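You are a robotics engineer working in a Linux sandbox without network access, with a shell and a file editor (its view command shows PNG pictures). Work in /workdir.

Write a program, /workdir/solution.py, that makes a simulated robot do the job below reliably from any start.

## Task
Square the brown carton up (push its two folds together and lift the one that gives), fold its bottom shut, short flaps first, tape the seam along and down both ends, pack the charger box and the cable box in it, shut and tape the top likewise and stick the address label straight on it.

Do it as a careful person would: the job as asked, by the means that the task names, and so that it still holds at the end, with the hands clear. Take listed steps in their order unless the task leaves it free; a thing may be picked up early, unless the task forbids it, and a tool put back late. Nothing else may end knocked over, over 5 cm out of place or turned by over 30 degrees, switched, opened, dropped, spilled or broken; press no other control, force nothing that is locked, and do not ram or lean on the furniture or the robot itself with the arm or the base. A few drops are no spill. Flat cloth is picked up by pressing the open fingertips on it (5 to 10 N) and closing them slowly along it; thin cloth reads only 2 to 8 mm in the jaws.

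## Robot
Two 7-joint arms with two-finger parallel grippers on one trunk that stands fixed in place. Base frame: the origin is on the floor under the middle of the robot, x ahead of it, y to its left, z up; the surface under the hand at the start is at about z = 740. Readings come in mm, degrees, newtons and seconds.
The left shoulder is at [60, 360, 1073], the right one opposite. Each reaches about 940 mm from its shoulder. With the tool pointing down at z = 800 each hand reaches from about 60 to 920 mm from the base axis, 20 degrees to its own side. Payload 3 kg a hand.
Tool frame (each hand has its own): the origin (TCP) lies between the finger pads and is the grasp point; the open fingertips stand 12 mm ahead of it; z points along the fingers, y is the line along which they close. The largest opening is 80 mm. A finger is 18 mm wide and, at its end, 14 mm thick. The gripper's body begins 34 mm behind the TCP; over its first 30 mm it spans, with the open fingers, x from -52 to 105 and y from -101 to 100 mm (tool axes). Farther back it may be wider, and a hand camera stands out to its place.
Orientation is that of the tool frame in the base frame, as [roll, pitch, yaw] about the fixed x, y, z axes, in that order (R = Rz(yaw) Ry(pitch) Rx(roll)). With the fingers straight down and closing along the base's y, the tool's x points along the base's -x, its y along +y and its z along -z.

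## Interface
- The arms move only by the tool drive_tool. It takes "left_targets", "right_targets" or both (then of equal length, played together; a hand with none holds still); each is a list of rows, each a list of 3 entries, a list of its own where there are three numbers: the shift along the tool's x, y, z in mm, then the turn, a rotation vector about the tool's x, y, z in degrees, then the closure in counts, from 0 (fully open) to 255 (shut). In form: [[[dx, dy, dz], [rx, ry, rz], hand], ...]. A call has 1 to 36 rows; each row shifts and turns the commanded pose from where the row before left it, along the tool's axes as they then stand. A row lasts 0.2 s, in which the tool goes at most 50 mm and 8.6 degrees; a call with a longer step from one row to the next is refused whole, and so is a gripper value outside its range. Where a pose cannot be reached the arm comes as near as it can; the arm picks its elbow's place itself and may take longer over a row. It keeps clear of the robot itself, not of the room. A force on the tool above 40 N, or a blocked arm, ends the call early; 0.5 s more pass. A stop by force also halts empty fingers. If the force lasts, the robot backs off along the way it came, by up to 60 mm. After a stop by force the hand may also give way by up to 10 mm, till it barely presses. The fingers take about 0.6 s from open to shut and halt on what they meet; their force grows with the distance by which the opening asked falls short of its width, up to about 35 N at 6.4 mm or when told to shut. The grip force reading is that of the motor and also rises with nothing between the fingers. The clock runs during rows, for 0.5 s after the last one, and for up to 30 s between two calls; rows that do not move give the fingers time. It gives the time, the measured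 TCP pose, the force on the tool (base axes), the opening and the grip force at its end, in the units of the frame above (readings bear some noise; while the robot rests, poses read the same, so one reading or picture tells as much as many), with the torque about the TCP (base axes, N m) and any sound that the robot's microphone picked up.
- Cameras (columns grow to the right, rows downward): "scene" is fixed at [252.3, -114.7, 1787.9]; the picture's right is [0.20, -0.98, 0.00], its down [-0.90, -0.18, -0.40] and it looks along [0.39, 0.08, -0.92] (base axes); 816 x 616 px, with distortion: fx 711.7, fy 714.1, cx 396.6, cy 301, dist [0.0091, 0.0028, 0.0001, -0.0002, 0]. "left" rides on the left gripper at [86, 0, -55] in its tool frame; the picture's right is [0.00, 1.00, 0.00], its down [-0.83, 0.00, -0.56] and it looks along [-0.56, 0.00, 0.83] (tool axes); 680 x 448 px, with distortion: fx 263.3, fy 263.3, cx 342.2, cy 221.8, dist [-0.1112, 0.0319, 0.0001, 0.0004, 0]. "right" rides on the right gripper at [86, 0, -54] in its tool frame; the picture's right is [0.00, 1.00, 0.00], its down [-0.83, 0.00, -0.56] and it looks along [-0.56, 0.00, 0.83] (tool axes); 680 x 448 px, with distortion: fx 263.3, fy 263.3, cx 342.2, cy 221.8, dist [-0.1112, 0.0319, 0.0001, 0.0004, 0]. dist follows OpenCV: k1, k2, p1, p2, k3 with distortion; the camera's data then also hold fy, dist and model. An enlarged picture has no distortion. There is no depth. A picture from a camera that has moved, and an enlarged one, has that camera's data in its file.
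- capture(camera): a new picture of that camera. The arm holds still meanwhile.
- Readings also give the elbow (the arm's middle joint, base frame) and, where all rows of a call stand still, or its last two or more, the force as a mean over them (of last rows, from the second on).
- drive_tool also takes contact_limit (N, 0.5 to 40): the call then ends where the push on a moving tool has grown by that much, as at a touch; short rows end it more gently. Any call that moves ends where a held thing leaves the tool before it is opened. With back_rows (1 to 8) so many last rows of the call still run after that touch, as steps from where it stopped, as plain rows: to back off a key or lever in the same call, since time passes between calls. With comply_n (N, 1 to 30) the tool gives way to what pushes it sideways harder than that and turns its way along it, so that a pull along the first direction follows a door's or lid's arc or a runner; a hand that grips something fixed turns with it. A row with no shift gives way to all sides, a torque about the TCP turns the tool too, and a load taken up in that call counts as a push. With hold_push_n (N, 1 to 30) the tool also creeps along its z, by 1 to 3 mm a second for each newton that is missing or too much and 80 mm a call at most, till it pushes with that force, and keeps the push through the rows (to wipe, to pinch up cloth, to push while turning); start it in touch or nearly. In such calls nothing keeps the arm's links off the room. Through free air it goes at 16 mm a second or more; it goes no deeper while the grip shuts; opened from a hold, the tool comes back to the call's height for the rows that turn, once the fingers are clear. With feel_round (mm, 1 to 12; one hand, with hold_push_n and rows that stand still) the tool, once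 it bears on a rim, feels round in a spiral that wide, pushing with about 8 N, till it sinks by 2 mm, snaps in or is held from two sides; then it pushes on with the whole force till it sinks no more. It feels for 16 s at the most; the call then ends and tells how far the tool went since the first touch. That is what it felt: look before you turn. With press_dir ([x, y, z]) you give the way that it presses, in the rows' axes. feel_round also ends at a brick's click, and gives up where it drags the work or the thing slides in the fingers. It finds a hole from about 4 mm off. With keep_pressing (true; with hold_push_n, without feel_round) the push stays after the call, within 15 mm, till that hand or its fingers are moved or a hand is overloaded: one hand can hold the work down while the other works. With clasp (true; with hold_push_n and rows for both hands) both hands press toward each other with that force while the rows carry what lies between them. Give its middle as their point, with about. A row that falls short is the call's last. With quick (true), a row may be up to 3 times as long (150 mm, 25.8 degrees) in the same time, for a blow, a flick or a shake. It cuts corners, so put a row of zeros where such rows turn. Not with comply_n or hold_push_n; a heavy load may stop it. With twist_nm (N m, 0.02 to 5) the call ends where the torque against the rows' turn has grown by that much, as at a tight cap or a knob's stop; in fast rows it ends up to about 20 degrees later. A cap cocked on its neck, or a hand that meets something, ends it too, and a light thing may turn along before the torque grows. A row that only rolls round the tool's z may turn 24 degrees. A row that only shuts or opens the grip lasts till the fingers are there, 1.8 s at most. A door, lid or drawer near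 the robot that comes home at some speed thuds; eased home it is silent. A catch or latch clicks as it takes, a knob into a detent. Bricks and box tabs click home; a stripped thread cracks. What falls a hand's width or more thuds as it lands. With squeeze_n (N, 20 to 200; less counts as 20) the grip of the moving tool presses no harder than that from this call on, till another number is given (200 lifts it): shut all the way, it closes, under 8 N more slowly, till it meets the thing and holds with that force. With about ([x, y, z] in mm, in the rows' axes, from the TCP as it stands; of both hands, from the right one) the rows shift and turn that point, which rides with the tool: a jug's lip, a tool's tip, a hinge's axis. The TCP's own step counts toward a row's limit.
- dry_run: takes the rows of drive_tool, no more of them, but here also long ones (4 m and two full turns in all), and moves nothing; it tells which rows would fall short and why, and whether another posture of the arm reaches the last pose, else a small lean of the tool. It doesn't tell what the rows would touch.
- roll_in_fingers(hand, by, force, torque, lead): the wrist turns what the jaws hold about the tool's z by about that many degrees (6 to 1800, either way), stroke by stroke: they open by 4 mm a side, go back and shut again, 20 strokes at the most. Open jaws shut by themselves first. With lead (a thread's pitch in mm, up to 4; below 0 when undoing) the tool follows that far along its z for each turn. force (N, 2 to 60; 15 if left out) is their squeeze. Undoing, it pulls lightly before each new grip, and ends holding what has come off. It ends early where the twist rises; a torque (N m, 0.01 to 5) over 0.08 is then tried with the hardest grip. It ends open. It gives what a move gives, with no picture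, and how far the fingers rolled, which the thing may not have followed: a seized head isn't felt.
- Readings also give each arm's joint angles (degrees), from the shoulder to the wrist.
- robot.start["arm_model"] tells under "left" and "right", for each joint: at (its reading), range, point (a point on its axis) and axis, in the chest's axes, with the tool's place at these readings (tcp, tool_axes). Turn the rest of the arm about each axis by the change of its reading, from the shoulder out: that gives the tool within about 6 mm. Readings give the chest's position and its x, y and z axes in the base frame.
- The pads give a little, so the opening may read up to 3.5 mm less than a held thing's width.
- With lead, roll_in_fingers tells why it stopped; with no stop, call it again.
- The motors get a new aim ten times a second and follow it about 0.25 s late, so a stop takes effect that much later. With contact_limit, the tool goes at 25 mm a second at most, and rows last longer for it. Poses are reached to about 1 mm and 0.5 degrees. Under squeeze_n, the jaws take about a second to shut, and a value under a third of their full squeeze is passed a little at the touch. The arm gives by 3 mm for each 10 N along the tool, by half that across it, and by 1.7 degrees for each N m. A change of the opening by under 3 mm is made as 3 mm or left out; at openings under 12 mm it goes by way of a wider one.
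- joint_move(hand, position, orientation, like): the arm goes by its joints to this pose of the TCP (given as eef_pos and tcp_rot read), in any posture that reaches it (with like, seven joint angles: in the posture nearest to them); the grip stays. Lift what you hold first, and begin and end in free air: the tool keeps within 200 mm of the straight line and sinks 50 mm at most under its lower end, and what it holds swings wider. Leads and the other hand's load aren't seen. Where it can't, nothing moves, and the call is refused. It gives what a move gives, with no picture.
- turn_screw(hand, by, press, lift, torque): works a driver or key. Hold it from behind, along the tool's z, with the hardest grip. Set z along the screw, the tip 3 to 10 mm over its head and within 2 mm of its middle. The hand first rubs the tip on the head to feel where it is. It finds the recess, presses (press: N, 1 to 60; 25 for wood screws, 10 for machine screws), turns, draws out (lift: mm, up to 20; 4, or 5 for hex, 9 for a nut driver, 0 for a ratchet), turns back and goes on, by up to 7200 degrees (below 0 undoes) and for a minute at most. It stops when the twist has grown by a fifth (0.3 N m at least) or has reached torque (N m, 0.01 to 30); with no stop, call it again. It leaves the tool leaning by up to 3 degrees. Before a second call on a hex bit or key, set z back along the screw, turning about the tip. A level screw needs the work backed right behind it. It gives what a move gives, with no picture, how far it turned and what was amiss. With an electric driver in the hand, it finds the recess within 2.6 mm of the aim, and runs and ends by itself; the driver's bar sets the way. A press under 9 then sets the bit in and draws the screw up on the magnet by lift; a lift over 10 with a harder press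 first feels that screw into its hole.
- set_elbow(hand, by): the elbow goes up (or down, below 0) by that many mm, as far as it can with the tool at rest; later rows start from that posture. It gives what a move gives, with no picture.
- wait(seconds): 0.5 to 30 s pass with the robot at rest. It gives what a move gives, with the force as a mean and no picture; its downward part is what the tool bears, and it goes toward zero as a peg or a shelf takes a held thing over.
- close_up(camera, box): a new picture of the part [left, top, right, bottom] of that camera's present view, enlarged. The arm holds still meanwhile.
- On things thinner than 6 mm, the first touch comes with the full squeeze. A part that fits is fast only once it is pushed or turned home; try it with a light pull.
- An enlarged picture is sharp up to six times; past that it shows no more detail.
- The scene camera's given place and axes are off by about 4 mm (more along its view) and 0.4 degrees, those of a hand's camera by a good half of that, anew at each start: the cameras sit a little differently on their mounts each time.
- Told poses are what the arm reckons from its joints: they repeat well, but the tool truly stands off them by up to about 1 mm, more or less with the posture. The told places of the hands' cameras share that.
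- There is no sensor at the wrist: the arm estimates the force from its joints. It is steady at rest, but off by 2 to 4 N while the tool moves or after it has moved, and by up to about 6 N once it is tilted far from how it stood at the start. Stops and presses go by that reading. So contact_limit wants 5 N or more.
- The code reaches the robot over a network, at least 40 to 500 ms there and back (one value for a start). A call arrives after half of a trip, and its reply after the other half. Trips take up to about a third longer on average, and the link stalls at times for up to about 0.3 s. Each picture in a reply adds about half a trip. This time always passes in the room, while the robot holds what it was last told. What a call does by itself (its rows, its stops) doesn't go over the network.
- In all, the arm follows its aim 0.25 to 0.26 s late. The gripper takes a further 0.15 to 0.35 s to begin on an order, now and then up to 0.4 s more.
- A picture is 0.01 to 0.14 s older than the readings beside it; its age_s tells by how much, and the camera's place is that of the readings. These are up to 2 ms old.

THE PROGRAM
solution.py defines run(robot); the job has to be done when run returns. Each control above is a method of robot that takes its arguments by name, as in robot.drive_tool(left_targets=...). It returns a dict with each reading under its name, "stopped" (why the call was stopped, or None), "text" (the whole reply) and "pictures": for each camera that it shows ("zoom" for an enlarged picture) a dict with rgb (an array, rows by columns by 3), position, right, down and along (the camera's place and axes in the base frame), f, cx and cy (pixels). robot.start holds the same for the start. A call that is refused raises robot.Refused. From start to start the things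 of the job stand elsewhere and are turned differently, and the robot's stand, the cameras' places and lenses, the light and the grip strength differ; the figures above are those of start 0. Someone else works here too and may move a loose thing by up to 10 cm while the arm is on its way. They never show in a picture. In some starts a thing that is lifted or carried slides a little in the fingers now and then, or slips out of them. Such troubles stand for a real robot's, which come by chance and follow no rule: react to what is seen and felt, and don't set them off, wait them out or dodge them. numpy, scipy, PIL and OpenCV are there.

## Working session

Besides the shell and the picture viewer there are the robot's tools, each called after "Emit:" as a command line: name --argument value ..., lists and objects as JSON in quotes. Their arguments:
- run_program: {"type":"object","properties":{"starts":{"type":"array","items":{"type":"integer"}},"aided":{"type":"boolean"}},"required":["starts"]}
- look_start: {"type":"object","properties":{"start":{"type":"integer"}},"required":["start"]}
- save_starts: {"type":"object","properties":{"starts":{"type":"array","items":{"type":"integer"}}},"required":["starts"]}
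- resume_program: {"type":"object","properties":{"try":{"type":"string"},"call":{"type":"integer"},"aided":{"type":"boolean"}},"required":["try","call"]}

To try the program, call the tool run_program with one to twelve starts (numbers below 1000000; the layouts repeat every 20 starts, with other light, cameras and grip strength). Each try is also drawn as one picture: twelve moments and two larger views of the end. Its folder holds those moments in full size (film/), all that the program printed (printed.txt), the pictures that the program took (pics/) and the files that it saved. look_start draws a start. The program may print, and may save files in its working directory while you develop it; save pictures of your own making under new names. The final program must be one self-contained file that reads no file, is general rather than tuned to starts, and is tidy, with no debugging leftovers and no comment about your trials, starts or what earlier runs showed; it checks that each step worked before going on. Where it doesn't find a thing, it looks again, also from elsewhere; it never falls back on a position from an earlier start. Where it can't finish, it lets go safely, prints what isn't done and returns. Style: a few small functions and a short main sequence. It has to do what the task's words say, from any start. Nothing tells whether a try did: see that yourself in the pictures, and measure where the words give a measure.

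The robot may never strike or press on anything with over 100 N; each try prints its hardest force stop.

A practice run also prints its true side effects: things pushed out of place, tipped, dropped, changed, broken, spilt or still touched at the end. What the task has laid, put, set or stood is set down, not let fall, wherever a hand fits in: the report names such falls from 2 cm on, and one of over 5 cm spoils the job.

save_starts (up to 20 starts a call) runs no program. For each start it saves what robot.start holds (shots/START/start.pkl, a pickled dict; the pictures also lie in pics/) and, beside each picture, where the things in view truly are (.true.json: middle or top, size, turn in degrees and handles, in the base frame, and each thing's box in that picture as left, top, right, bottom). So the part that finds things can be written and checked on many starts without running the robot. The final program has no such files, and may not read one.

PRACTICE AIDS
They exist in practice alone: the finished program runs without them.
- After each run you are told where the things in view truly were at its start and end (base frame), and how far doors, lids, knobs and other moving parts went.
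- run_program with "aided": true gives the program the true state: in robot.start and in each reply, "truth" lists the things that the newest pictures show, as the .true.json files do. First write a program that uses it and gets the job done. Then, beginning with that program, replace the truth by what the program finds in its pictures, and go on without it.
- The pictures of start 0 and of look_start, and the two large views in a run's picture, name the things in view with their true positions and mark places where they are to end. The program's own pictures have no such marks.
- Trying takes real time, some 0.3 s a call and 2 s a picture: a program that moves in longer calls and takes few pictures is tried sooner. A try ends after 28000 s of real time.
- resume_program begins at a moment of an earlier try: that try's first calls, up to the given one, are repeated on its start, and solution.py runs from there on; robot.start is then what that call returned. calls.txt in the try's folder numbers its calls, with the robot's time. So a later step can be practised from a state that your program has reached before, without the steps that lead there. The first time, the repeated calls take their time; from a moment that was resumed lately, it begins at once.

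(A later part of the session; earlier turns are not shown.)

```bash
cd /workdir/dev; cat p/3_steps.py
```

```text
# ---------------------------------------------------------------- the two small boxes

def pick_box(arms, hand, name, box, offset, pitch):
    """Takes a box by its top edges, `offset` along it, and lifts it. The camera is on its u side."""
    _, width, height = BOXES[name]
    grasp = tool_pose(box.at(offset, 0, height - (6 if pitch == 0 else -1)),
                      box.u * sin(pitch) - Z * cos(pitch), box.u)
    arms.fly(gap=min(80, width + 24), **{hand: shifted(grasp, 100 * Z)})
    confirm(arms, hand, name, box)
    if arms.lower(hand, grasp, 40) > 2:
        raise Hitch(f'the fingers do not get round the {name} box')
    arms.jaws(hand, 0)
    arms.put_back[hand] = lambda: set_box_down(arms, hand, name, grasp)
    if abs(arms.opening(hand) - width) > 6:
        raise Hitch(f'the {name} box is not in the jaws')
    arms.move(step=25, **{hand: shifted(grasp, 90 * Z)})
    return grasp


def set_box_down(arms, hand, name, pose, above=90.0):
    arms.fly(**{hand: shifted(pose, above * Z)})
    if arms.lower(hand, pose, 30) > 20:
        raise Hitch(f'something is in the way of the {name} box')
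    arms.jaws(hand, BOXES[name][1] + 16)
    arms.move(step=30, **{hand: shifted(pose, above * Z)})


def grasp_room(box, offset, label):
    """How far the hand's body and camera would stay from the label feeder at this grasp."""
    points = [box.at(offset + side, across) for side in (-19, 19) for across in (-101, -60, 60, 101)]
    points += [box.at(offset + 107), box.at(offset - 52)]
    local = np.array([[(p - label.at(14)) @ label.u, (p - label.at(14)) @ label.v] for p in points])
    return (np.abs(local) - [72, 60]).max(axis=1).min()


def park_box(arms, seen, name, spot):
    hand = 'left' if reach('left', seen[name].at()) < 780 else 'right'
    if hand == 'right':
        arms.fly(left=(HOME['left'] + 260 * Y, DOWN))
    box = seen[name] = locate(arms, hand, name, seen[name])
    options = [(Place(box.x, box.y, box.yaw + flip), offset)
               for flip in (0, 180) for offset in (0, -15, 15, -30, 30)]
    box, offset = max(options, key=lambda o: min(grasp_room(*o, seen['label']), 25)
                      - abs(o[1]) / 10 - 12 * o[0].u[0])
    grasp = pick_box(arms, hand, name, box, offset, 0)
    set_box_down(arms, hand, name, tool_pose(spot.at(offset, 0, grasp[0][2] - TABLE), -Z, spot.u))
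    seen[name] = spot
    if hand == 'right':
        arms.home(hand)


def clear_the_middle(arms, seen):
    """Parks both boxes at the left, first the one whose spot is freer."""
    names = list(BOXES)
    first, spot = max(((i, j) for i in (0, 1) for j in (0, 1)),
                      key=lambda o: seen[names[1 - o[0]]].distance(PARKING[o[1]]))
    attempt(arms, park_box, seen, names[first], PARKING[spot])
    attempt(arms, park_box, seen, names[1 - first], PARKING[1 - spot])
    arms.home('left')


def pack_box(arms, seen, name, below):
    """Lays a box crosswise in the carton, on what is `below` mm high there.

    The hand's body stays above the rim, so a box that has to go deeper is held by one
    end, slanting, and is let go when its other end is down.
    """
    length, _, height = BOXES[name]
    floor = TOP_UP - SHORT_HINGE + CARD / 2 + below
    carton = seen['carton'] = locate(arms, 'left', 'open', seen['carton'], TOP_UP)
    if snap(arms, 'left').has_inside(name, carton, floor):
        return
    box = seen[name] = locate(arms, 'left', name, seen[name]).facing(180)
    level = max(floor + height + 2, TOP_UP + SHORT_HINGE - 33)
    lever = length - 10 if below == 0 else length / 2 + 22
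    slant = next(a for a in range(40) if lever * sin(a) + (height + 2) * cos(a) >= level - floor - 0.01)
    grasp = pick_box(arms, 'left', name, box, length / 2 - lever, slant + 6)
    arms.move(left=shifted(grasp, 240 * Z))
    rest = tool_pose(carton.at(0, -10, level), carton.v * sin(6) - Z * cos(6), carton.v)
    set_box_down(arms, 'left', name, rest, 200)
    if not snap(arms, 'left').has_inside(name, carton, floor):
        raise Hitch(f'the {name} box is not in the carton')


# ---------------------------------------------------------------- squaring and turning the carton

def drag(arms, place, goal, height):
    """Slides the carton over the table under the right hand's open fingertips."""
    turn = wrap(goal.yaw - place.yaw)
    camera = 255 + wrap(place.yaw + 90 + turn / 2 - 255, 180) - turn / 2
    start = tool_pose(place.at(up=height + 6), -Z, heading(camera))
    middle = shifted(start, goal.at() - place.at())
    end = middle[0], spin(Z, turn) @ middle[1]
    arms.fly(right=shifted(start, 100 * Z), gap=80)
    arms.move(right=[shifted(start, up * Z) for up in (40, 24, 14, 7, 0)], step=30)
    arms.move(right=[middle, end], step=15, turn=4, rest=1)
    arms.move(right=shifted(end, 100 * Z))


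def bring_flat_carton(arms, seen):
    for _ in range(4):
        flat = seen['carton'] = locate(arms, 'right', 'flat', seen['carton'])
        if flat.distance(FLAT_STATION) < 15 and abs(wrap(flat.yaw - FLAT_STATION.yaw)) < 5:
            return flat
        drag(arms, flat, FLAT_STATION, 12)
    raise Hitch('the flat carton does not follow the fingers')


def check_cameras(arms, seen):
    flat = bring_flat_carton(arms, seen)
    arms.home('right')
    calibrate(arms, 'left', flat)
    arms.home('left')
    calibrate(arms, 'right', flat)


def square_up(arms, seen):
    """Pushes the two folds together and lifts the right one, far past square, so that it stays."""
    flat = bring_flat_carton(arms, seen)
    u, left_fold, hinge, edge = flat.u, flat.at(-170), flat.at(30, up=CARD), (-9, 0, 12)

    def stop(push, up=0.0, tilt=3.0):
        return tool_pose(left_fold + u * push + Z * (up + 0.9 + 18 * sin(tilt)), u * sin(tilt) - Z * cos(tilt), -u, edge)

    def lift(angle, push):
        fold = hinge + (2 * HALF_WIDTH - push) * (u * cos(angle) + Z * sin(angle))
        return tool_pose(fold + Z * np.interp(angle, [2, 12], [0.8, 0]), -Z, u, edge)

    def opened(angle):
        """The left hand leans back from the rising wall, and then gives way to it."""
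        return (stop(np.interp(angle, [8, 25, 45, 78, 100, 112], [11, 3, 4, 2, -38, -170]),
                     np.interp(angle, [82, 95, 112], [0, 40, 100]), np.interp(angle, [25, 45], [3, 30])),
                lift(angle, np.interp(angle, [8, 25, 45, 65, 80, 100, 125], [11, 6, 4, 3.5, 5, 5, 2])))

    arms.fly(left=stop(-12, 120), right=shifted(lift(2, -12), 120 * Z), gap=50)
    arms.both([(stop(-12), lift(2, -12))], step=25, rest=1)
    arms.both([(stop(11), lift(2, 11))], step=3, rest=1)
    angles = np.interp(np.arange(1, 41), [0, 8, 16, 24, 32, 40], [2, 16, 45, 80, 110, 133])
    arms.both([opened(angle) for angle in angles[:24]])
    arms.both([opened(angle) for angle in angles[24:]])
    arms.robot.wait(seconds=8)
    arms.move(right=[lift(angle, np.interp(angle, [90, 120], [-4, 0])) for angle in np.linspace(130, 78, 14)])
    arms.both([(stop(-170, 260), shifted(arms.aim['right'], 70 * u + 110 * Z))])
    arms.home('left')
    front = flat.at(-70)
    tube = seen['carton'] = locate(arms, 'right', 'tube', Place(front[0], front[1], flat.yaw, 90))
    if abs(tube.shape[0] - 90) > 15:
        raise Hitch('the carton does not stay square')


def tip_over(arms, start, end, axis, half, outline, rolls, leans, skew=0.0):
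    """Clasps the carton between the fingertips of both hands and turns it about `axis`.

    The clasp goes from `start` to above `end`. `outline` holds the carton's corners as seen
    from the clasp; `rolls` and `leans` are the hands' first and last roll and lean.
    """
    def clasp(point, part, gap):
        turn = spin(axis, part * (rolls[1] - rolls[0]))
        lean = np.interp(part, [0, 1], leans)
        turn = turn @ spin(np.cross(axis, Z), skew)
        camera = turn @ spin(axis, rolls[0]) @ Z
        return [tool_pose(point + side * axis * (half + gap + 9 * abs(sin(lean))),
                          -side * turn @ axis * cos(lean) - camera * sin(lean), camera, (0, 0, 12))
                for side in (1, -1)]

    def carried(part, lift):
        point = start + (end - start) * part
        point[2] = TABLE + lift - min((spin(axis, part * (rolls[1] - rolls[0])) @ c)[2] for c in outline)
        return point

    left, right = clasp(start + 130 * Z, 0, 60)
    arms.fly(left=left, right=right, gap=50)
    arms.both([clasp(start, 0, 40), clasp(start, 0, 12)], step=30)
    arms.both([clasp(start, 0, -6)], step=4, rest=1)
    arms.both([clasp(carried(part, 8), part, -6) for part in np.linspace(0, 1, 1 + abs(rolls[1] - rolls[0]) // 5)])
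    arms.both([clasp(carried(1, -1), 1, -6)], step=4, rest=1)
    arms.both([clasp(carried(1, -1), 1, 12)], step=6)
    arms.both([clasp(carried(1, 20), 1, 60), clasp(carried(1, 170), 1, 90)])
    arms.home()


def stand_bottom_up(arms, seen):
    tube = seen['carton']
    skew = 90 - tube.shape[0]
    grip = tube.at(97 * sin(skew) / cos(skew), -15, 100)
    outline = [tube.v * (along + 15) + Z * (up - 100) for along in (-122, 122) for up in (0, 143)]
    end = FLAP_STATION.at() + tube.v * 28
    end += tube.u * ((grip - end) @ tube.u)
    tip_over(arms, grip, end, -tube.u, HALF_LENGTH + CARD, outline, (-30, 60), (15, 15), skew)
    middle = end - tube.v * 28
    seen['carton'] = locate(arms, 'left', 'open', Place(middle[0], middle[1], tube.yaw + 180, 0, 0), BOTTOM_UP)


def turn_over(arms, seen):
    carton = seen['carton'] = locate(arms, 'left', 'shut', seen['carton'].shaped(), BOTTOM_UP)
    outline = [carton.u * along + Z * (up - 105) for along in (-103, 103) for up in (0, BOTTOM_UP + TOP_UP)]
    tip_over(arms, carton.at(up=105), carton.at(), carton.v, HALF_WIDTH + CARD, outline, (-180, 0), (-15, 15))
    seen['carton'] = locate(arms, 'left', 'open', Place(carton.x, carton.y, carton.yaw, 0, 0), TOP_UP)


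# ---------------------------------------------------------------- flaps

def on_flap(hinge, out, angle, radius, off=0.0):
    """A point `off` outside a flap's inner face; the flap's angle is 0 upright and 90 shut."""
    return hinge + radius * (Z * cos(angle) - out * sin(angle)) + off * (out * cos(angle) + Z * sin(angle))


def fingertip(point, out, tilt, edge):
    """The pose of a hand that leans outward by `tilt`, with an edge of its fingertips on `point`."""
    return tool_pose(point, -out * sin(tilt) - Z * cos(tilt), out * cos(tilt) - Z * sin(tilt), (edge, 0, 12))


def hinges(carton, middle, long):
    """For the left hand and the right: the middle of its flap's hinge, and the way out from there."""
    out, half, up = (carton.v, HALF_WIDTH, LONG_HINGE) if long else (carton.u, HALF_LENGTH, SHORT_HINGE)
    return [(carton.at(up=middle + up) + side * half * out, side * out) for side in (1, -1)]


def spread_flaps(arms, seen, middle, long):
    """Bends two opposite flaps outward, so that they stay out of the way."""
    carton, far = seen['carton'], -95 if long else -60

    def pair(angle, radius, tilt, off):
        return [fingertip(on_flap(hinge, out, angle, radius, off), out, tilt, 9)
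                for hinge, out in hinges(carton, middle, long)]

    left, right = pair(0, 150, 35, 40)
    arms.fly(left=left, right=right, gap=0)
    arms.both([pair(0, 100, 35, -15), pair(0, 50, 35, -22)], step=30)
    arms.both([pair(angle, 50, np.interp(angle, [-90, -20], [5, 35]), np.interp(angle, [-30, 0], [0, -15]))
               for angle in np.linspace(0, far, 9)[1:]] + [pair(far + 35, 60, 5, -5), pair(-30, 170, 5, 0)])
    arms.home()
    expected = carton.shaped(far / 2, 0) if long else carton.shaped(carton.shape[0], far / 2)
    carton = seen['carton'] = locate(arms, 'left', 'open', expected, middle)
    if carton.shape[0 if long else 1] > far / 4:
        raise Hitch('the flaps do not stay open')


def fold_short_flaps(arms, seen, middle):
    """Folds the short flaps in, far past shut, so that they stay shut."""
    carton = seen['carton'] = locate(arms, 'left', 'open', seen['carton'], middle)
    first = min(carton.shape[1], 0) - 12

    def pair(angle, lift=0.0):
        def point(hinge, out):
            if angle < 0:
                return on_flap(hinge, out, angle, FLAP, CARD) - 20 * Z
            return on_flap(hinge, out, angle, np.interp(angle, [80, 100], [50, 32]), CARD)
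        return [fingertip(point(hinge, out) + lift * Z, out, np.interp(angle, [90, 140], [10, 0]),
                          np.interp(angle, [75, 85], [-9, 9])) for hinge, out in hinges(carton, middle, False)]

    left, right = pair(first, 90)
    arms.fly(left=left, right=right, gap=0)
    arms.both([pair(first)], step=30)
    arms.both([pair(angle) for angle in np.r_[np.arange(first + 9, 165, 9.3), 168]], rest=13)
    arms.both([pair(150), pair(120), pair(90, 5), pair(30, 90)])
    arms.home()


def swing(arms, seen, middle, goal):
    """Pinches a spread long flap with the right hand and slides the carton round to `goal`."""
    carton = locate(arms, 'left', 'open', seen['carton'], middle)
    arms.home('left')
    hinge, out = hinges(carton, middle, True)[1]
    point = on_flap(hinge, out, carton.shape[0], 54, CARD / 2)
    up = on_flap(0, out, carton.shape[0], 1)
    grasp = tool_pose(point, -up, -carton.u)
    arms.fly(right=tool_pose(point + 120 * Z, -Z, -carton.u), gap=50)
    arms.move(right=[shifted(grasp, 30 * up + 8 * Z), grasp], step=25)
    arms.jaws('right', 0)
    if not 1 < arms.opening('right') < 7:
        raise Hitch('the flap is not in the jaws')
    turn = wrap(goal.yaw - carton.yaw)
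    arms.move(rest=1, right=[(carton.at(up=1) + (goal.at() - carton.at()) * part
                              + spin(Z, turn * part) @ (point - carton.at()), spin(Z, turn * part) @ grasp[1])
                             for part in np.linspace(0, 1, 14)[1:]])
    arms.jaws('right', 50)
    point, axes = arms.aim['right']
    arms.move(right=(point - 30 * axes[:, 2] + 8 * Z, axes))
    arms.fly(right=tool_pose(point + 120 * Z, -Z, axes[:, 0]))
    arms.home('right')
    seen['carton'] = locate(arms, 'left', 'open', Place(goal.x, goal.y, goal.yaw, *carton.shape), middle)
    if abs(wrap(seen['carton'].yaw - goal.yaw)) > 8 or seen['carton'].distance(goal) > 25:
        raise Hitch('the carton did not follow the hand')


def on_top(carton, middle, along, across, up, side=1):
    """The pose of a fingertip on the shut flaps, the hand leaning far out to its side."""
    return fingertip(carton.at(along, across, middle + TOP_UP + up), side * carton.v, 55, 9)


def bear_down(arms, hand, force, free=0.0):
    """Lowers a hand in small steps till it presses with about that force, and tells by how much."""
    depth = 0.0
    while arms.lift(hand) - free < force - 3:
        step = min(4, 0.28 * (force + free - arms.lift(hand)))
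        depth += step
        if depth > 24:
            raise Hitch('there is no shut carton to press on')
        arms.move(rest=2, **{hand: shifted(arms.aim[hand], -step * Z)})
    return depth


def fold_long_flaps(arms, carton, middle):
    """Shuts the long flaps and leaves the left hand pressing on the seam."""
    first = min(carton.shape[0], 20) - 12

    def pair(angle, gap=0.0, lift=0.0):
        poses = []
        for (hinge, out), last in zip(hinges(carton, middle, True), (48, 34)):
            hinge = hinge + HOLD * carton.u
            point = (on_flap(hinge, out, angle, FLAP, CARD) - 20 * Z if angle < 0 else
                     on_flap(hinge, out, angle, np.interp(angle, [0, 40, 90], [51, 49, last]), CARD))
            poses.append(fingertip(point + gap * out + lift * Z, out, np.interp(angle, [0, 80], [0, 55]),
                                   np.interp(angle, [40, 65], [-9, 9])))
        return poses

    left, right = pair(first, 15, 100)
    arms.fly(left=left, right=right, gap=0)
    arms.both([pair(first, 15)], step=30)
    arms.both([pair(angle) for angle in np.linspace(first, 92, 16)])
    arms.move(left=[on_top(carton, middle, HOLD, across, up) for across, up in ((22, 2), (-6, 2), (-6, -7))],
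              right=on_top(carton, middle, HOLD, -36, -3, -1), step=8, rest=1)
    arms.move(right=[on_top(carton, middle, HOLD, -50, 20, -1), on_top(carton, middle, HOLD, -140, 130, -1)])
    bear_down(arms, 'left', 18)
    arms.home('right')


# ---------------------------------------------------------------- tape

def gun_grasp(gun, up=0.0):
    return tool_pose(gun.at(*GUN_GRIP) + up * Z, -Z, -gun.u)


def gun_rising(angle):
    """The hand's pose as the gun stands up on its nose: held level, it would sag in the jaws."""
    nose, turn = GUN_STATION.at(*GUN_NOSE), spin(heading(GUN_STATION.yaw + 25), angle)
    point, axes = gun_grasp(GUN_STATION, 2)
    return nose + turn @ (point - nose), turn @ axes


def pick_gun(arms, seen):
    """Takes the gun by its handle and tells how far it has sagged in the jaws, in degrees."""
    gun = seen['gun'] = locate(arms, 'right', 'gun', seen['gun'])
    arms.fly(right=gun_grasp(gun, 150), gap=70)
    confirm(arms, 'right', 'gun', gun)
    if arms.lower('right', gun_grasp(gun), 50) > 2:
        raise Hitch('the fingers do not get round the tape gun')
    arms.jaws('right', 0)
    if abs(arms.opening('right') - 22) > 4:
        arms.jaws('right', 70)
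        raise Hitch('the tape gun is not in the jaws')
    seen.setdefault('gun rest', gun)
    arms.put_back['right'] = lambda: put_gun_down(arms, seen)
    level = handle_angle(arms)
    arms.move(right=[gun_grasp(gun, 2), gun_grasp(GUN_STATION, 2)], step=20, turn=5)
    arms.move(right=[gun_rising(angle) for angle in range(5, 71, 5)] + [shifted(gun_rising(70), 120 * Z)], step=25)
    return handle_angle(arms) - level


def put_gun_down(arms, seen):
    place = seen['gun'] = seen['gun rest']
    arms.move(right=shifted(gun_rising(70), 120 * Z), step=35, turn=6)
    arms.move(right=[shifted(gun_rising(70), 25 * Z), shifted(gun_rising(66), 8 * Z)]
              + [gun_rising(angle) for angle in range(60, -1, -5)], step=25)
    arms.move(right=[gun_grasp(place, 2), gun_grasp(place)], step=20, turn=5)
    arms.jaws('right', 70)
    arms.move(right=gun_grasp(place, 150))


def roller_pose(carton, top, along, down, face, tilt, gap=0.0, wind=0.0):
    """The hand's pose that sets the gun's roller `gap` off the carton.

    `face` is the angle of the surface's normal: 0 on the far wall, 90 on top, 180 on the
    near wall. `tilt` is the angle from the way of travel along the top up to the gun's handle.
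    Turning the hand on by `wind` pries the jaws apart, which presses the roller on like a spring.
    """
    normal = carton.u * cos(face) + Z * sin(face)
    roller = carton.at(along, 0, top - down) + normal * (ROLLER_RADIUS + gap)
    point, axes = tool_pose(roller, carton.v, Z * sin(tilt) - carton.u * cos(tilt), ROLLER)
    return point, spin(carton.v, wind) @ axes


def lay_tape(arms, carton, middle, sag):
    """Rolls one strip up the far wall, along the seam and down the near wall, and cuts it."""
    top, end = middle + TOP_UP - 0.5, HALF_LENGTH + CARD
    far, upright, near, wind = 120, 92, 33, 12
    track = Place(*carton.at(0, ROLLER[0] * sin(sag))[:2], carton.yaw)

    def roll(*poses, step=10):
        arms.move(right=[roller_pose(track, top, *pose) for pose in poses], step=step, turn=6, rest=2)

    def stand_by(*pose, aside):
        arms.move(right=shifted(roller_pose(track, top, *pose), -aside * track.v), step=35, turn=6)

    arms.heard = ''
    stand_by(end, -70, 0, far, 16, aside=170)
    roll((end, -70, 0, far, 16), (end, 54, 0, far, 14), step=30)
    roll((end, 54, 0, far, -2), (end, 54, 0, far, -2, wind), (end, 14, 0, far, -2, wind), step=6)
    if 'rip' not in arms.heard:
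        raise Hitch('the tape does not stick')
    roll((end, 14, 0, far, 0), (end, 10, 0, far, 6), (end, 0, 45, 110, 14), (end - 12, 0, 90, upright, 16))
    free = arms.lift('right')
    roll((end - 12, 0, 90, upright, 4), step=4)
    gap = 4 - bear_down(arms, 'right', 13, free)
    roll((HOLD + 103, 0, 90, upright, gap))
    arms.move(step=15, left=[on_top(carton, middle, *spot) for spot in
                             ((HOLD, -6, 15), (HOLD, 50, 15), (-10, 52, 12), (-10, 52, -7))], rest=1)
    bear_down(arms, 'left', 20)
    roll((8 - end, 0, 90, upright, gap))
    roll(*[(8 - end, 0, 90, tilt, gap + 2) for tilt in np.linspace(upright, near, 11)])
    roll((-end, 0, 100, near, 4), (-end, 0, 135, near, 10), (-end, 26, 180, near, 8))
    roll((-end, 26, 180, near, -2), (-end, 26, 180, near, -2, -wind), (-end, 62, 180, near, -2, -wind), step=6)
    roll((-end, 62, 180, 55, -2, -wind), (-end, 62, 180, 55, 0))
    roll((-end, 62, 180, 55, 20), (-end, -60, 180, 70, 45), step=25)
    stand_by(30, -50, 90, 90, aside=130)


def shut_and_tape(arms, seen, middle):
    """Shuts the long flaps and tapes them while the left hand holds them down, then looks at the tape."""
    carton = seen['carton'] = locate(arms, 'left', 'open', seen['carton'], middle)
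    if carton.distance(TAPE_STATION) > 35 or abs(wrap(carton.yaw - TAPE_STATION.yaw)) > 10:
        arms.home('left')
        drag(arms, carton, TAPE_STATION, middle + TOP_UP + 2)
        arms.home('right')
        carton = seen['carton'] = locate(arms, 'left', 'open', TAPE_STATION.shaped(*carton.shape), middle)
    fold_long_flaps(arms, carton, middle)
    seen['carton'] = carton.shaped(50, 90)
    sag = pick_gun(arms, seen)
    if abs(sag) > 9:
        raise Hitch('the tape gun has slipped in the jaws')
    lay_tape(arms, carton, middle, sag)
    arms.move(left=[on_top(carton, middle, -10, 60, 30), on_top(carton, middle, -10, 160, 150)])
    put_gun_down(arms, seen)
    arms.home('right')
    carton = locate(arms, 'left', 'shut', carton.shaped(), middle)
    if tape_gaps(arms, carton, middle):
        raise Hitch('the tape does not cover the seam and both ends')
    seen['carton'] = carton
    arms.home('left')


# ---------------------------------------------------------------- label

def pick_label(arms, seen):
    """Pinches the end that stands out from the feeder, bending it up about its crease."""
    label = seen['label'] = locate(arms, 'left', 'label', seen['label'])
    fingers = label.u * cos(40) - Z * sin(40)
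    crease = label.at(LABEL_TAB - LABEL_LENGTH / 2, 0, FEEDER_HEIGHT + 1)
    grasp = tool_pose(crease - 32 * fingers, fingers, label.v)
    back = shifted(grasp, -25 * label.u)
    arms.fly(left=shifted(back, 130 * Z), gap=66)
    arms.move(left=shifted(back, 30 * Z))
    arms.move(left=[back, grasp], step=10)
    arms.jaws('left', 0)
    arms.move(left=[shifted(grasp, 25 * Z - 15 * label.u), shifted(grasp, 170 * Z - 50 * label.u)], step=15)


def stick_label(arms, seen):
    """Lays the label along the seam while the right hand holds the carton, and presses it down."""
    carton = seen['carton'] = locate(arms, 'right', 'shut', seen['carton'].shaped(), TOP_UP)
    top = 2 * TOP_UP
    if carton.distance(LABEL_STATION) > 25:
        drag(arms, carton, LABEL_STATION, top + 2)
        carton = seen['carton'] = locate(arms, 'right', 'shut', LABEL_STATION, TOP_UP)
    arms.fly(right=on_top(carton, TOP_UP, 70, -70, 90, -1), gap=0)
    arms.move(right=[on_top(carton, TOP_UP, 70, -55, up, -1) for up in (15, 5, -4)], step=25)
    pick_label(arms, seen)

    def lay(along, up, slope):
        fingers = carton.u * cos(slope) - Z * sin(slope)
        return tool_pose(carton.at(along - LABEL_LENGTH / 2, ASIDE, top + up) - 32 * fingers, fingers, carton.v)

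    arms.fly(left=lay(66, 130, 42), step=30)
    arms.move(left=lay(66, 70, 42), step=20, rest=2)
    arms.move(left=[lay(64, 55, 44), lay(48, 30, 55), lay(38, 0, 62)], step=5, rest=2)
    arms.jaws('left', 14)
    arms.move(left=[lay(14, 3, 62), lay(0, 3, 62)], step=4)
    arms.move(left=lay(0, 60, 62))
    arms.move(right=[on_top(carton, TOP_UP, 70, -60, 25, -1), on_top(carton, TOP_UP, 70, -170, 150, -1)])

    def press(along, up):
        return tool_pose(carton.at(along, ASIDE, top + up), -Z, -carton.u, (0, 0, 12))

    arms.fly(left=press(45, 40), gap=36)
    arms.move(left=[press(along, up) for along in (45, 22, 0, -22, -45) for up in (10, 1, -3.5, -3.5, 10)], step=12)
    arms.move(left=press(-45, 150))
    arms.home('right')
    label = look(arms, 'left', 'label', carton, top - FEEDER_HEIGHT)
    arms.home('left')
    if not label or label.distance(carton) > 45 or abs(wrap(label.yaw - carton.yaw, 180)) > 8:
        raise Hitch('the label does not lie straight on the carton')
```

```bash
cd /workdir/dev; cat p/4_main.py p/5_dev.py build.sh res.sh lg.sh ed.py; cat looks.py; ls; ls ../runs | tail -20
```

```text
# ---------------------------------------------------------------- the job

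def attempt(arms, step, *details):
    """Does a step; after a hitch the hands draw back and the step starts over, twice at the most."""
    for tries_left in (2, 1, 0):
        try:
            return step(arms, *details)
        except (Hitch, arms.robot.Refused) as hitch:
            print(f'{step.__name__}: {hitch}')
            arms.withdraw()
            if not tries_left:
                raise Hitch(f'{step.__name__} keeps failing') from hitch


JOB = [
    ('finding the things', survey),
    ('clearing the middle of the table', clear_the_middle),
    ('setting up the cameras', check_cameras),
    ('squaring the carton', square_up),
    ('standing it bottom up', stand_bottom_up),
    ('opening the long bottom flaps', spread_flaps, BOTTOM_UP, True),
    ('folding the short bottom flaps', fold_short_flaps, BOTTOM_UP),
    ('turning it for the tape', swing, BOTTOM_UP, TAPE_STATION),
    ('shutting and taping the bottom', shut_and_tape, BOTTOM_UP),
    ('turning the carton over', turn_over),
    ('opening the long top flaps', spread_flaps, TOP_UP, True),
    ('turning it for packing', swing, TOP_UP, FLAP_STATION),
    ('opening the short top flaps', spread_flaps, TOP_UP, False),
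    ('packing the charger box', pack_box, 'charger', 0),
    ('packing the cable box', pack_box, 'cable', BOXES['charger'][2]),
    ('folding the short top flaps', fold_short_flaps, TOP_UP),
    ('turning it for the tape again', swing, TOP_UP, TAPE_STATION),
    ('shutting and taping the top', shut_and_tape, TOP_UP),
    ('sticking the label on', stick_label)]


def run(robot):
    arms, seen = Arms(robot), {}
    for number, (_, step, *details) in enumerate(JOB):
        try:
            attempt(arms, step, seen, *details)
        except Hitch:
            print('Not done: ' + ', '.join(name for name, *_ in JOB[number:]) + '.')
            return
    print('The carton is packed, taped and labelled.')


# ---- DEV
import pickle, sys, traceback
LOG = open('log.txt', 'w')
def log(*a): print(*a, file=LOG, flush=True)
def num(arms): return arms.robot._n - 1 + BASE
TRUTH = {}
def track(arms, r):
    for t in r.get('truth') or []:
        if isinstance(t, dict) and t.get('name') in ('charger box', 'cable box', 'red tape gun', 'address label', 'brown carton') and 'centre' in t:
            p = np.array(t['centre']); old = TRUTH.get(t['name'])
            if old is None or np.linalg.norm(p - old[0]) > 12 or abs(wrap(t.get('yaw', 0) - old[1])) > 8:
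                log('   truth', t['name'], p.round().tolist(), t.get('yaw'), {k: v for k, v in t.items() if k in ('tilt',)} or ''); TRUTH[t['name']] = p, t.get('yaw', 0)
def snap(arms, hand):
    r = arms.robot.capture(camera=hand); picture = r['pictures'][hand]; track(arms, r)
    arms.shot = dict(pic=picture, offset=arms.pose(hand)[1] @ arms.camera_offset[hand], truth=r.get('truth'))
    pickle.dump(arms.shot, open(f'look_{num(arms):03d}.pkl', 'wb'))
    return View(picture, arms.shot['offset'])
def look(arms, hand, kind, guess, middle=0.0, farther=0.0, side=0):
    _, up, distance, slant = KINDS[kind]
    arms.fly(**{hand: view_pose(hand, guess.at(up=up + middle), distance + farther, slant, side)})
    v = snap(arms, hand); p = v.find(kind, guess, middle); n = num(arms)
    pickle.dump(dict(arms.shot, kind=kind, shape=guess.shape, yaw=guess.yaw, middle=middle, found=p and (p.x, p.y, p.yaw, *p.shape)), open(f'look_{n:03d}.pkl', 'wb'))
    log(f"@{n} t{arms.reply['clock']:.0f} {hand[0]} {kind}", 'NONE' if not p else ','.join(f'{a:.0f}' for a in (p.x, p.y, wrap(p.yaw), *p.shape)) + f' iou {_match(v, kind, p, middle):.2f}')
    return p
_match = View.match
def logged(f, name):
    def g(*a, **k):
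        r = f(*a, **k); log(' ', name, *[x for x in a if isinstance(x, str)], '->', np.round(r, 2) if isinstance(r, float) else r); return r
    return g
View.match, View.has_inside = logged(View.match, 'match'), logged(View.has_inside, 'inside')
tape_gaps, pick_gun, bear_down, Arms.lower = logged(tape_gaps, 'gaps'), logged(pick_gun, 'sag'), logged(bear_down, 'bear'), logged(Arms.lower, 'lower')
_cal = calibrate
def calibrate(arms, hand, flat):
    _cal(arms, hand, flat); log('  cal', hand, arms.camera_offset[hand].round(1))
_withdraw = Arms.withdraw
def withdraw(self):
    e = sys.exc_info()[1]
    log('HITCH', [f'{s.name}:{s.lineno}' for s in traceback.extract_tb(e.__traceback__)][1:4] if e else '', e); _withdraw(self)
Arms.withdraw = withdraw
_drive = Arms.drive
def drive(self, rows, touch):
    try:
        return _drive(self, rows, touch)
    finally:
        f = [s for s in traceback.extract_stack() if s.name not in ('drive', 'move', 'both', 'fly', 'jaws', 'home', 'roll', 'g', 'lower', 'stand_by')][-1]
        r = self.reply
        print(f"#{num(self)} t{r['clock']:.0f} {f.name}:{f.lineno}", *[f"{h[0].upper()}{np.round(r[h + '_eef_pos']).astype(int).tolist()} F{np.round(r[h + '_force']).astype(int).tolist()} T{np.round(r[h + '_torque'], 1).tolist()} o{r[h + '_opening']:.1f} g{r[h + '_grip_force']:.0f} q{np.round(r[h + '_joint angles']).astype(int).tolist()}".replace(', ', ',') for h in rows],
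              *[l for l in r['text'].split('\n') if l.startswith(('heard', 'stopped')) or 'short by' in l], file=LOG, flush=True)
        track(self, r)
Arms.drive = drive
BASE, STATE, STOP = 0, None, 99
def run(robot):
    arms, first, seen = Arms(robot), 0, {}
    if STATE:
        import base64
        first, seen, aim, arms.gap, arms.camera_offset, extra = pickle.loads(base64.b64decode(STATE))
        seen = {k: Place(*v) for k, v in seen.items()}; arms.aim.update(aim)
    track(arms, robot.start)
    for i, (name, step, *details) in list(enumerate(JOB))[first:STOP + 1]:
        pickle.dump((i, {k: (p.x, p.y, p.yaw, *p.shape) for k, p in seen.items()}, arms.aim, arms.gap, arms.camera_offset, {}), open(f'state_{num(arms):03d}.pkl', 'wb'))
        log(f'== {i} {name} @{num(arms)}')
        if i == STOP: break
        try:
            attempt(arms, step, seen, *details)
        except Hitch as e:
            log('GAVE UP', name); print('GAVE UP', name); return
    log('DONE'); print('DONE')
#!/bin/bash
# build.sh [main file] [dev file]
cd /workdir/dev/p
cat 5_dev.py 6_peek.py > 7_all.py
cat 1_base.py 2_see.py 3_steps.py ${1:-4_main.py} ${2-7_all.py} > /workdir/solution.py
python -m py_compile /workdir/solution.py && wc -l /workdir/solution.py
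#!/bin/bash
# res.sh TRYNUMBER CALL [STOP]
/workdir/dev/build.sh
f=$(ls /workdir/runs/$1*/state_$(printf %03d $2).pkl)
echo "BASE, STOP, STATE = $2, ${3:-99}, '$(base64 -w0 $f)'" >> /workdir/solution.py
#!/bin/bash
sed -E 's/ T\[[^]]*\]//g; s/ o[0-9.]+ g[0-9]+//g; s/ q\[[^]]*\]//g' "$@"
B,T,S,M,V=['/workdir/dev/p/'+f for f in ('1_base.py','2_truth.py','3_steps.py','4_main.py','2_see.py')]
def sub(f,a,b,n=1):
    s=open(f).read(); assert a in s,(f,a); assert n==0 or s.count(a)==1,('many',a); open(f,'w').write(s.replace(a,b))
def func(f,name,new):
    import re
    s=open(f).read(); m=re.search(r'^def '+name+r'\(.*?(?=^\S|\Z)',s.replace('def '+name+'(','def '+name+'(',1),re.S|re.M) if 0 else None
    i=s.index('\ndef '+name+'(')+1; j=i+1
    while True:
        j=s.find('\n',j)+1
        if j==0 or j>=len(s): j=len(s); break
        if s[j] not in ' \n': break
    open(f,'w').write(s[:i]+(new.strip('\n')+'\n\n\n' if new.strip() else '')+s[j:])
from vtest import *
ims=[]
for f in sys.argv[1:]:
    r,n=f.split(':'); d=pickle.load(open(glob.glob(f'/workdir/runs/{r}*/look_{int(n):03d}.pkl')[0],'rb')); v=View(d['pic'],d['offset']); p=v.find(d['kind'],Place(0,0,d.get('yaw',7),*d['shape']),d['middle'])
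    im=overlay(d['pic'],v,[(p,d['kind'],d['middle'])] if p else [])[:,130:550].copy(); cv2.putText(im,f,(3,14),0,.5,(0,255,255)); ims.append(im)
    print(f,d['kind'],p and np.round([p.x,p.y,wrap(p.yaw),*p.shape]))
k=min(4,len(ims)); ims+=[0*ims[0]]*(-len(ims)%k)
cv2.imwrite('/workdir/pics/m.png',np.vstack([np.hstack(ims[i:i+k]) for i in range(0,len(ims),k)]))
aik.py
build.sh
col.py
e1.py
e2.py
e3.py
e4.py
e4_flaps.py
e4_tape.py
e5.py
ed.py
geo.py
gfit.py
kin.py
lay.py
lg.sh
lib.py
lib0.py
looks.py
mock.py
mont.py
p
p_bak_054
res.sh
sq.py
st.py
t1.py
t2.py
t3.py
t4.py
t5.py
t6.py
tops.py
vshow.py
vtest.py
045_start0
045_start1
045_start2
046_start1
047_start1
048_start1
049_start1
049_start3
049_start4
050_start1
051_start1
052_start4
053_start4
054_start4
055_start100
055_start101
055_start102
055_start104
055_start105
055_start106
```

```bash
cd /workdir; nproc; free -g | head -2; for s in 100 101 102; do echo "=== $s"; grep -n -E "HITCH|GAVE|DONE|truth|stopped|heard: thud" runs/055_start$s/log.txt | dev/lg.sh | cut -c1-210 | tail -32; done
```

```text
2
               total        used        free      shared  buff/cache   available
Mem:               3           0           3           0           0           3
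=== 100
1:   truth charger box [569.0, 279.0, 758.0] 1.0 {'tilt': 0}
2:   truth cable box [619.0, 157.0, 753.0] -54.0 {'tilt': 0}
3:   truth address label [745.0, 169.0, 815.0] -89.0 {'tilt': 0}
4:   truth red tape gun [570.0, -416.0, 769.0] 28.0 {'tilt': 0}
18:   truth charger box [568.0, 279.0, 848.0] 1.0 {'tilt': 0}
20:   truth charger box [420.0, 261.0, 849.0] 90.0 {'tilt': 0}
22:   truth charger box [419.0, 262.0, 788.0] 90.0 {'tilt': 0}
24:   truth charger box [420.0, 262.0, 758.0] 90.0 {'tilt': 0}
31:   truth brown carton [668.0, -45.0, 742.0] -174.0 {'tilt': 0}
38:   truth cable box [618.0, 157.0, 843.0] -54.0 {'tilt': 0}
40:   truth cable box [545.0, 261.0, 843.0] -91.0 {'tilt': 0}
42:   truth cable box [545.0, 262.0, 783.0] -90.0 {'tilt': 0}
44:   truth cable box [545.0, 262.0, 753.0] -90.0 {'tilt': 0}
55:   truth brown carton [485.0, -36.0, 742.0] -105.0 {'tilt': 0}
96:   truth brown carton [437.0, -21.0, 861.0] -105.0 {'tilt': 90}
121:   truth brown carton [535.0, 41.0, 861.0] 173.0 {'tilt': 90}
148:   truth red tape gun [541.0, -407.0, 770.0] 0.0 {'tilt': 0}
150:   truth red tape gun [587.0, -506.0, 982.0] 16.0 {'tilt': 70}
152:#122 t292 lay_tape:890 R[626,-409,1040] F[-1,-2,-2] heard: thud stopped in row 8 (right hand): the held thing left the tool; the commanded pose is now the measured one
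153:HITCH ['shut_and_tape:925', 'lay_tape:890', 'stand_by:887'] stopped in row 8 (right hand): the held thing left the tool; the commanded pose is now the measured one
159:   truth brown carton [534.0, 56.0, 861.0] 171.0 {'tilt': 90}
180:HITCH ['shut_and_tape:922', 'g:1062', 'pick_gun:837'] nothing of the kind "gun" is to be seen
186:   truth brown carton [539.0, 74.0, 861.0] 166.0 {'tilt': 90}
208:HITCH ['shut_and_tape:922', 'g:1062', 'pick_gun:837'] nothing of the kind "gun" is to be seen
214:   truth brown carton [542.0, 94.0, 861.0] 163.0 {'tilt': 90}
216:GAVE UP shutting and taping the bottom
=== 101
197:   truth charger box [642.0, 111.0, 758.0] -41.0 {'tilt': 0}
199:   truth charger box [634.0, 112.0, 956.0] -90.0 {'tilt': 1}
202:   truth charger box [544.0, 112.0, 1199.0] -90.0 {'tilt': 2}
205:   truth charger box [609.0, 204.0, 1199.0] -160.0 {'tilt': 2}
208:   truth charger box [531.0, 351.0, 1201.0] -90.0 {'tilt': 0}
211:   truth charger box [499.0, 1.0, 1194.0] -90.0 {'tilt': 4}
213:HITCH ['park_box:533', 'locate:435'] nothing of the kind "charger" is to be seen
217:   truth charger box [497.0, 2.0, 1228.0] -90.0 {'tilt': 4}
219:   truth charger box [642.0, 113.0, 840.0] -41.0 {'tilt': 0}
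221:   truth charger box [642.0, 113.0, 779.0] -41.0 {'tilt': 0}
222:#139 t262 set_box_down:515 L[643,112,778] F[1,-2,0] stopped in row 6 (left hand): the force on the tool changed by as much as was asked; the commanded pose now lies on the row's line, as far along as the to
223:   truth charger box [642.0, 113.0, 758.0] -41.0 {'tilt': 0}
225:   truth charger box [633.0, 110.0, 952.0] -90.0 {'tilt': 1}
228:   truth charger box [543.0, 109.0, 1195.0] -90.0 {'tilt': 1}
231:   truth charger box [607.0, 200.0, 1197.0] -160.0 {'tilt': 1}
234:   truth charger box [529.0, 348.0, 1198.0] -90.0 {'tilt': 0}
237:   truth charger box [499.0, -2.0, 1189.0] -90.0 {'tilt': 4}
239:HITCH ['park_box:533', 'locate:435'] nothing of the kind "charger" is to be seen
243:   truth charger box [497.0, -2.0, 1224.0] -90.0 {'tilt': 4}
245:   truth charger box [641.0, 111.0, 836.0] -41.0 {'tilt': 0}
247:   truth charger box [640.0, 112.0, 776.0] -41.0 {'tilt': 0}
248:#155 t289 set_box_down:515 L[641,112,782] F[0,-1,2] stopped in row 6 (left hand): the force on the tool changed by as much as was asked; the commanded pose now lies on the row's line, as far along as the to
249:   truth charger box [641.0, 113.0, 758.0] -41.0 {'tilt': 0}
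251:   truth charger box [633.0, 110.0, 951.0] -90.0 {'tilt': 1}
254:   truth charger box [543.0, 110.0, 1194.0] -90.0 {'tilt': 1}
257:   truth charger box [607.0, 201.0, 1191.0] -160.0 {'tilt': 1}
260:   truth charger box [530.0, 349.0, 1192.0] -90.0 {'tilt': 1}
262:#164 t303 look:1054 L[523,272,1219] F[1,1,0] heard: thud stopped in row 2 (left hand): the held thing left the tool; the commanded pose is now the measured one
263:   truth charger box [524.0, 336.0, 758.0] -88.0 {'tilt': 1}
264:HITCH ['park_box:533', 'locate:429', 'look:1054'] stopped in row 2 (left hand): the held thing left the tool; the commanded pose is now the measured one
270:HITCH ['clear_the_middle:550', 'attempt:999'] park_box keeps failing
275:GAVE UP clearing the middle of the table
=== 102
538:   truth red tape gun [749.0, -40.0, 889.0] 174.0 {'tilt': 90}
540:   truth red tape gun [736.0, -40.0, 928.0] 174.0 {'tilt': 90}
542:   truth red tape gun [654.0, -29.0, 1011.0] -168.0 {'tilt': 89}
545:   truth red tape gun [653.0, -29.0, 997.0] -174.0 {'tilt': 90}
550:   truth red tape gun [611.0, -24.0, 996.0] -179.0 {'tilt': 90}
554:   truth red tape gun [469.0, -7.0, 996.0] -176.0 {'tilt': 90}
556:   truth red tape gun [324.0, 9.0, 976.0] -7.0 {'tilt': 89}
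558:   truth red tape gun [297.0, 12.0, 939.0] -7.0 {'tilt': 90}
560:   truth brown carton [542.0, 59.0, 792.0] -1.0 {'tilt': 90}
561:   truth charger box [541.0, -3.0, 761.0] -179.0 {'tilt': 0}
562:   truth cable box [542.0, 0.0, 792.0] 1.0 {'tilt': 0}
563:   truth red tape gun [303.0, 12.0, 925.0] -7.0 {'tilt': 90}
565:   truth red tape gun [356.0, 4.0, 928.0] -9.0 {'tilt': 89}
567:   truth red tape gun [350.0, 4.0, 1054.0] -10.0 {'tilt': 89}
569:   truth red tape gun [573.0, -151.0, 1047.0] -85.0 {'tilt': 89}
571:   truth red tape gun [574.0, -151.0, 1046.0] -95.0 {'tilt': 89}
573:   truth red tape gun [592.0, -505.0, 980.0] 15.0 {'tilt': 69}
575:   truth red tape gun [547.0, -408.0, 771.0] 0.0 {'tilt': 1}
577:   truth red tape gun [669.0, -615.0, 770.0] 22.0 {'tilt': 1}
593:   truth brown carton [489.0, -44.0, 792.0] 2.0 {'tilt': 90}
594:   truth charger box [492.0, -106.0, 761.0] -175.0 {'tilt': 0}
595:   truth cable box [493.0, -103.0, 792.0] 4.0 {'tilt': 0}
607:   truth address label [788.0, 76.0, 826.0] -97.0 {'tilt': 4}
609:   truth address label [722.0, 84.0, 960.0] -97.0 {'tilt': 50}
611:   truth address label [519.0, -88.0, 950.0] -88.0 {'tilt': 55}
613:   truth address label [521.0, -89.0, 891.0] -88.0 {'tilt': 52}
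615:   truth address label [513.0, -89.0, 860.0] -87.0 {'tilt': 1}
618:   truth address label [503.0, -89.0, 845.0] -87.0 {'tilt': 0}
628:HITCH ['stick_label:985'] the label does not lie straight on the carton
650:HITCH ['stick_label:961', 'pick_label:940', 'locate:435'] nothing of the kind "label" is to be seen
674:HITCH ['stick_label:961', 'pick_label:940', 'locate:435'] nothing of the kind "label" is to be seen
680:GAVE UP sticking the label on
```

```bash
cd /workdir; grep -l "left the tool" runs/*/log.txt runs/*/calls.txt runs/*/printed.txt 2>/dev/null; for f in runs/*/log.txt; do grep -H -B2 "left the tool" $f | grep -v HITCH | dev/lg.sh | cut -c1-200; done; ls runs/055_start104; head -5 runs/055_start104/calls.txt
```

```text
runs/055_start100/log.txt
runs/055_start101/log.txt
runs/055_start102/log.txt
runs/055_start105/log.txt
runs/029_start9/printed.txt
runs/055_start100/printed.txt
runs/055_start101/printed.txt
runs/055_start102/printed.txt
runs/055_start105/printed.txt
runs/055_start100/log.txt-   truth red tape gun [587.0, -506.0, 982.0] 16.0 {'tilt': 70}
runs/055_start100/log.txt-  sag -> 1.2
runs/055_start100/log.txt:#122 t292 lay_tape:890 R[626,-409,1040] F[-1,-2,-2] heard: thud stopped in row 8 (right hand): the held thing left the tool; the commanded pose is now the measured one
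runs/055_start101/log.txt-   truth charger box [530.0, 349.0, 1192.0] -90.0 {'tilt': 1}
runs/055_start101/log.txt-@163 t301 l charger NONE
runs/055_start101/log.txt:#164 t303 look:1054 L[523,272,1219] F[1,1,0] heard: thud stopped in row 2 (left hand): the held thing left the tool; the commanded pose is now the measured one
runs/055_start101/log.txt-   truth charger box [524.0, 336.0, 758.0] -88.0 {'tilt': 1}
runs/055_start102/log.txt-#121 t276 pick_gun:849 R[501,-426,769] F[0,-1,-5]
runs/055_start102/log.txt-   truth red tape gun [544.0, -409.0, 772.0] 0.0 {'tilt': 0}
runs/055_start102/log.txt:#122 t280 pick_gun:850 R[537,-504,859] F[0,0,2] stopped in row 13 (right hand): the held thing left the tool; the commanded pose is now the measured one
runs/055_start102/log.txt-   truth red tape gun [579.0, -367.0, 769.0] -31.0 {'tilt': 0}
--
runs/055_start102/log.txt-#382 t878 pick_gun:849 R[500,-426,768] F[-1,-2,-2]
runs/055_start102/log.txt-   truth red tape gun [543.0, -409.0, 769.0] 0.0 {'tilt': 0}
runs/055_start102/log.txt:#383 t882 pick_gun:850 R[540,-507,862] F[0,0,3] stopped in row 13 (right hand): the held thing left the tool; the commanded pose is now the measured one
runs/055_start102/log.txt-   truth red tape gun [573.0, -376.0, 769.0] -39.0 {'tilt': 0}
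runs/055_start105/log.txt-  lower left -> 0.0
runs/055_start105/log.txt-#27 t46 pick_box:505 L[714,146,770] F[1,0,1]
runs/055_start105/log.txt:#28 t48 pick_box:509 L[714,146,860] F[0,0,0] stopped in row 4 (left hand): the held thing left the tool; the commanded pose is now the measured one
--
runs/055_start105/log.txt-#144 t251 withdraw:239 R[429,-380,1155] F[-1,-1,-1]
runs/055_start105/log.txt-#145 t252 withdraw:245 R[430,-379,1120] F[0,1,0]
runs/055_start105/log.txt:#146 t254 withdraw:239 L[545,261,910] F[0,0,1] heard: thud stopped in row 8 (left hand): the held thing left the tool; the commanded pose is now the measured one
calls.txt
film
film.png
log.txt
look_002.pkl
look_003.pkl
look_006.pkl
look_008.pkl
look_020.pkl
look_022.pkl
look_035.pkl
look_041.pkl
look_043.pkl
look_049.pkl
look_055.pkl
look_066.pkl
look_069.pkl
look_071.pkl
look_074.pkl
look_076.pkl
look_078.pkl
look_089.pkl
look_099.pkl
look_105.pkl
look_107.pkl
look_114.pkl
look_125.pkl
look_127.pkl
look_135.pkl
look_137.pkl
look_170.pkl
look_172.pkl
look_174.pkl
look_178.pkl
look_189.pkl
look_195.pkl
look_197.pkl
look_208.pkl
look_215.pkl
look_217.pkl
look_218.pkl
look_220.pkl
look_222.pkl
look_233.pkl
look_235.pkl
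look_236.pkl
look_238.pkl
look_240.pkl
look_251.pkl
look_253.pkl
look_260.pkl
look_271.pkl
look_273.pkl
look_281.pkl
look_283.pkl
look_315.pkl
look_317.pkl
look_319.pkl
look_323.pkl
look_329.pkl
look_333.pkl
look_352.pkl
pics
printed.txt
solution.py
state_000.pkl
state_004.pkl
state_033.pkl
state_076.pkl
state_089.pkl
state_099.pkl
state_105.pkl
state_112.pkl
state_125.pkl
state_176.pkl
state_189.pkl
state_195.pkl
state_208.pkl
state_215.pkl
state_233.pkl
state_251.pkl
state_258.pkl
state_271.pkl
state_321.pkl
1 2.0 s drive_tool
2 2.1 s capture
3 2.3 s capture
4 8.8 s drive_tool
5 10.6 s drive_tool
```

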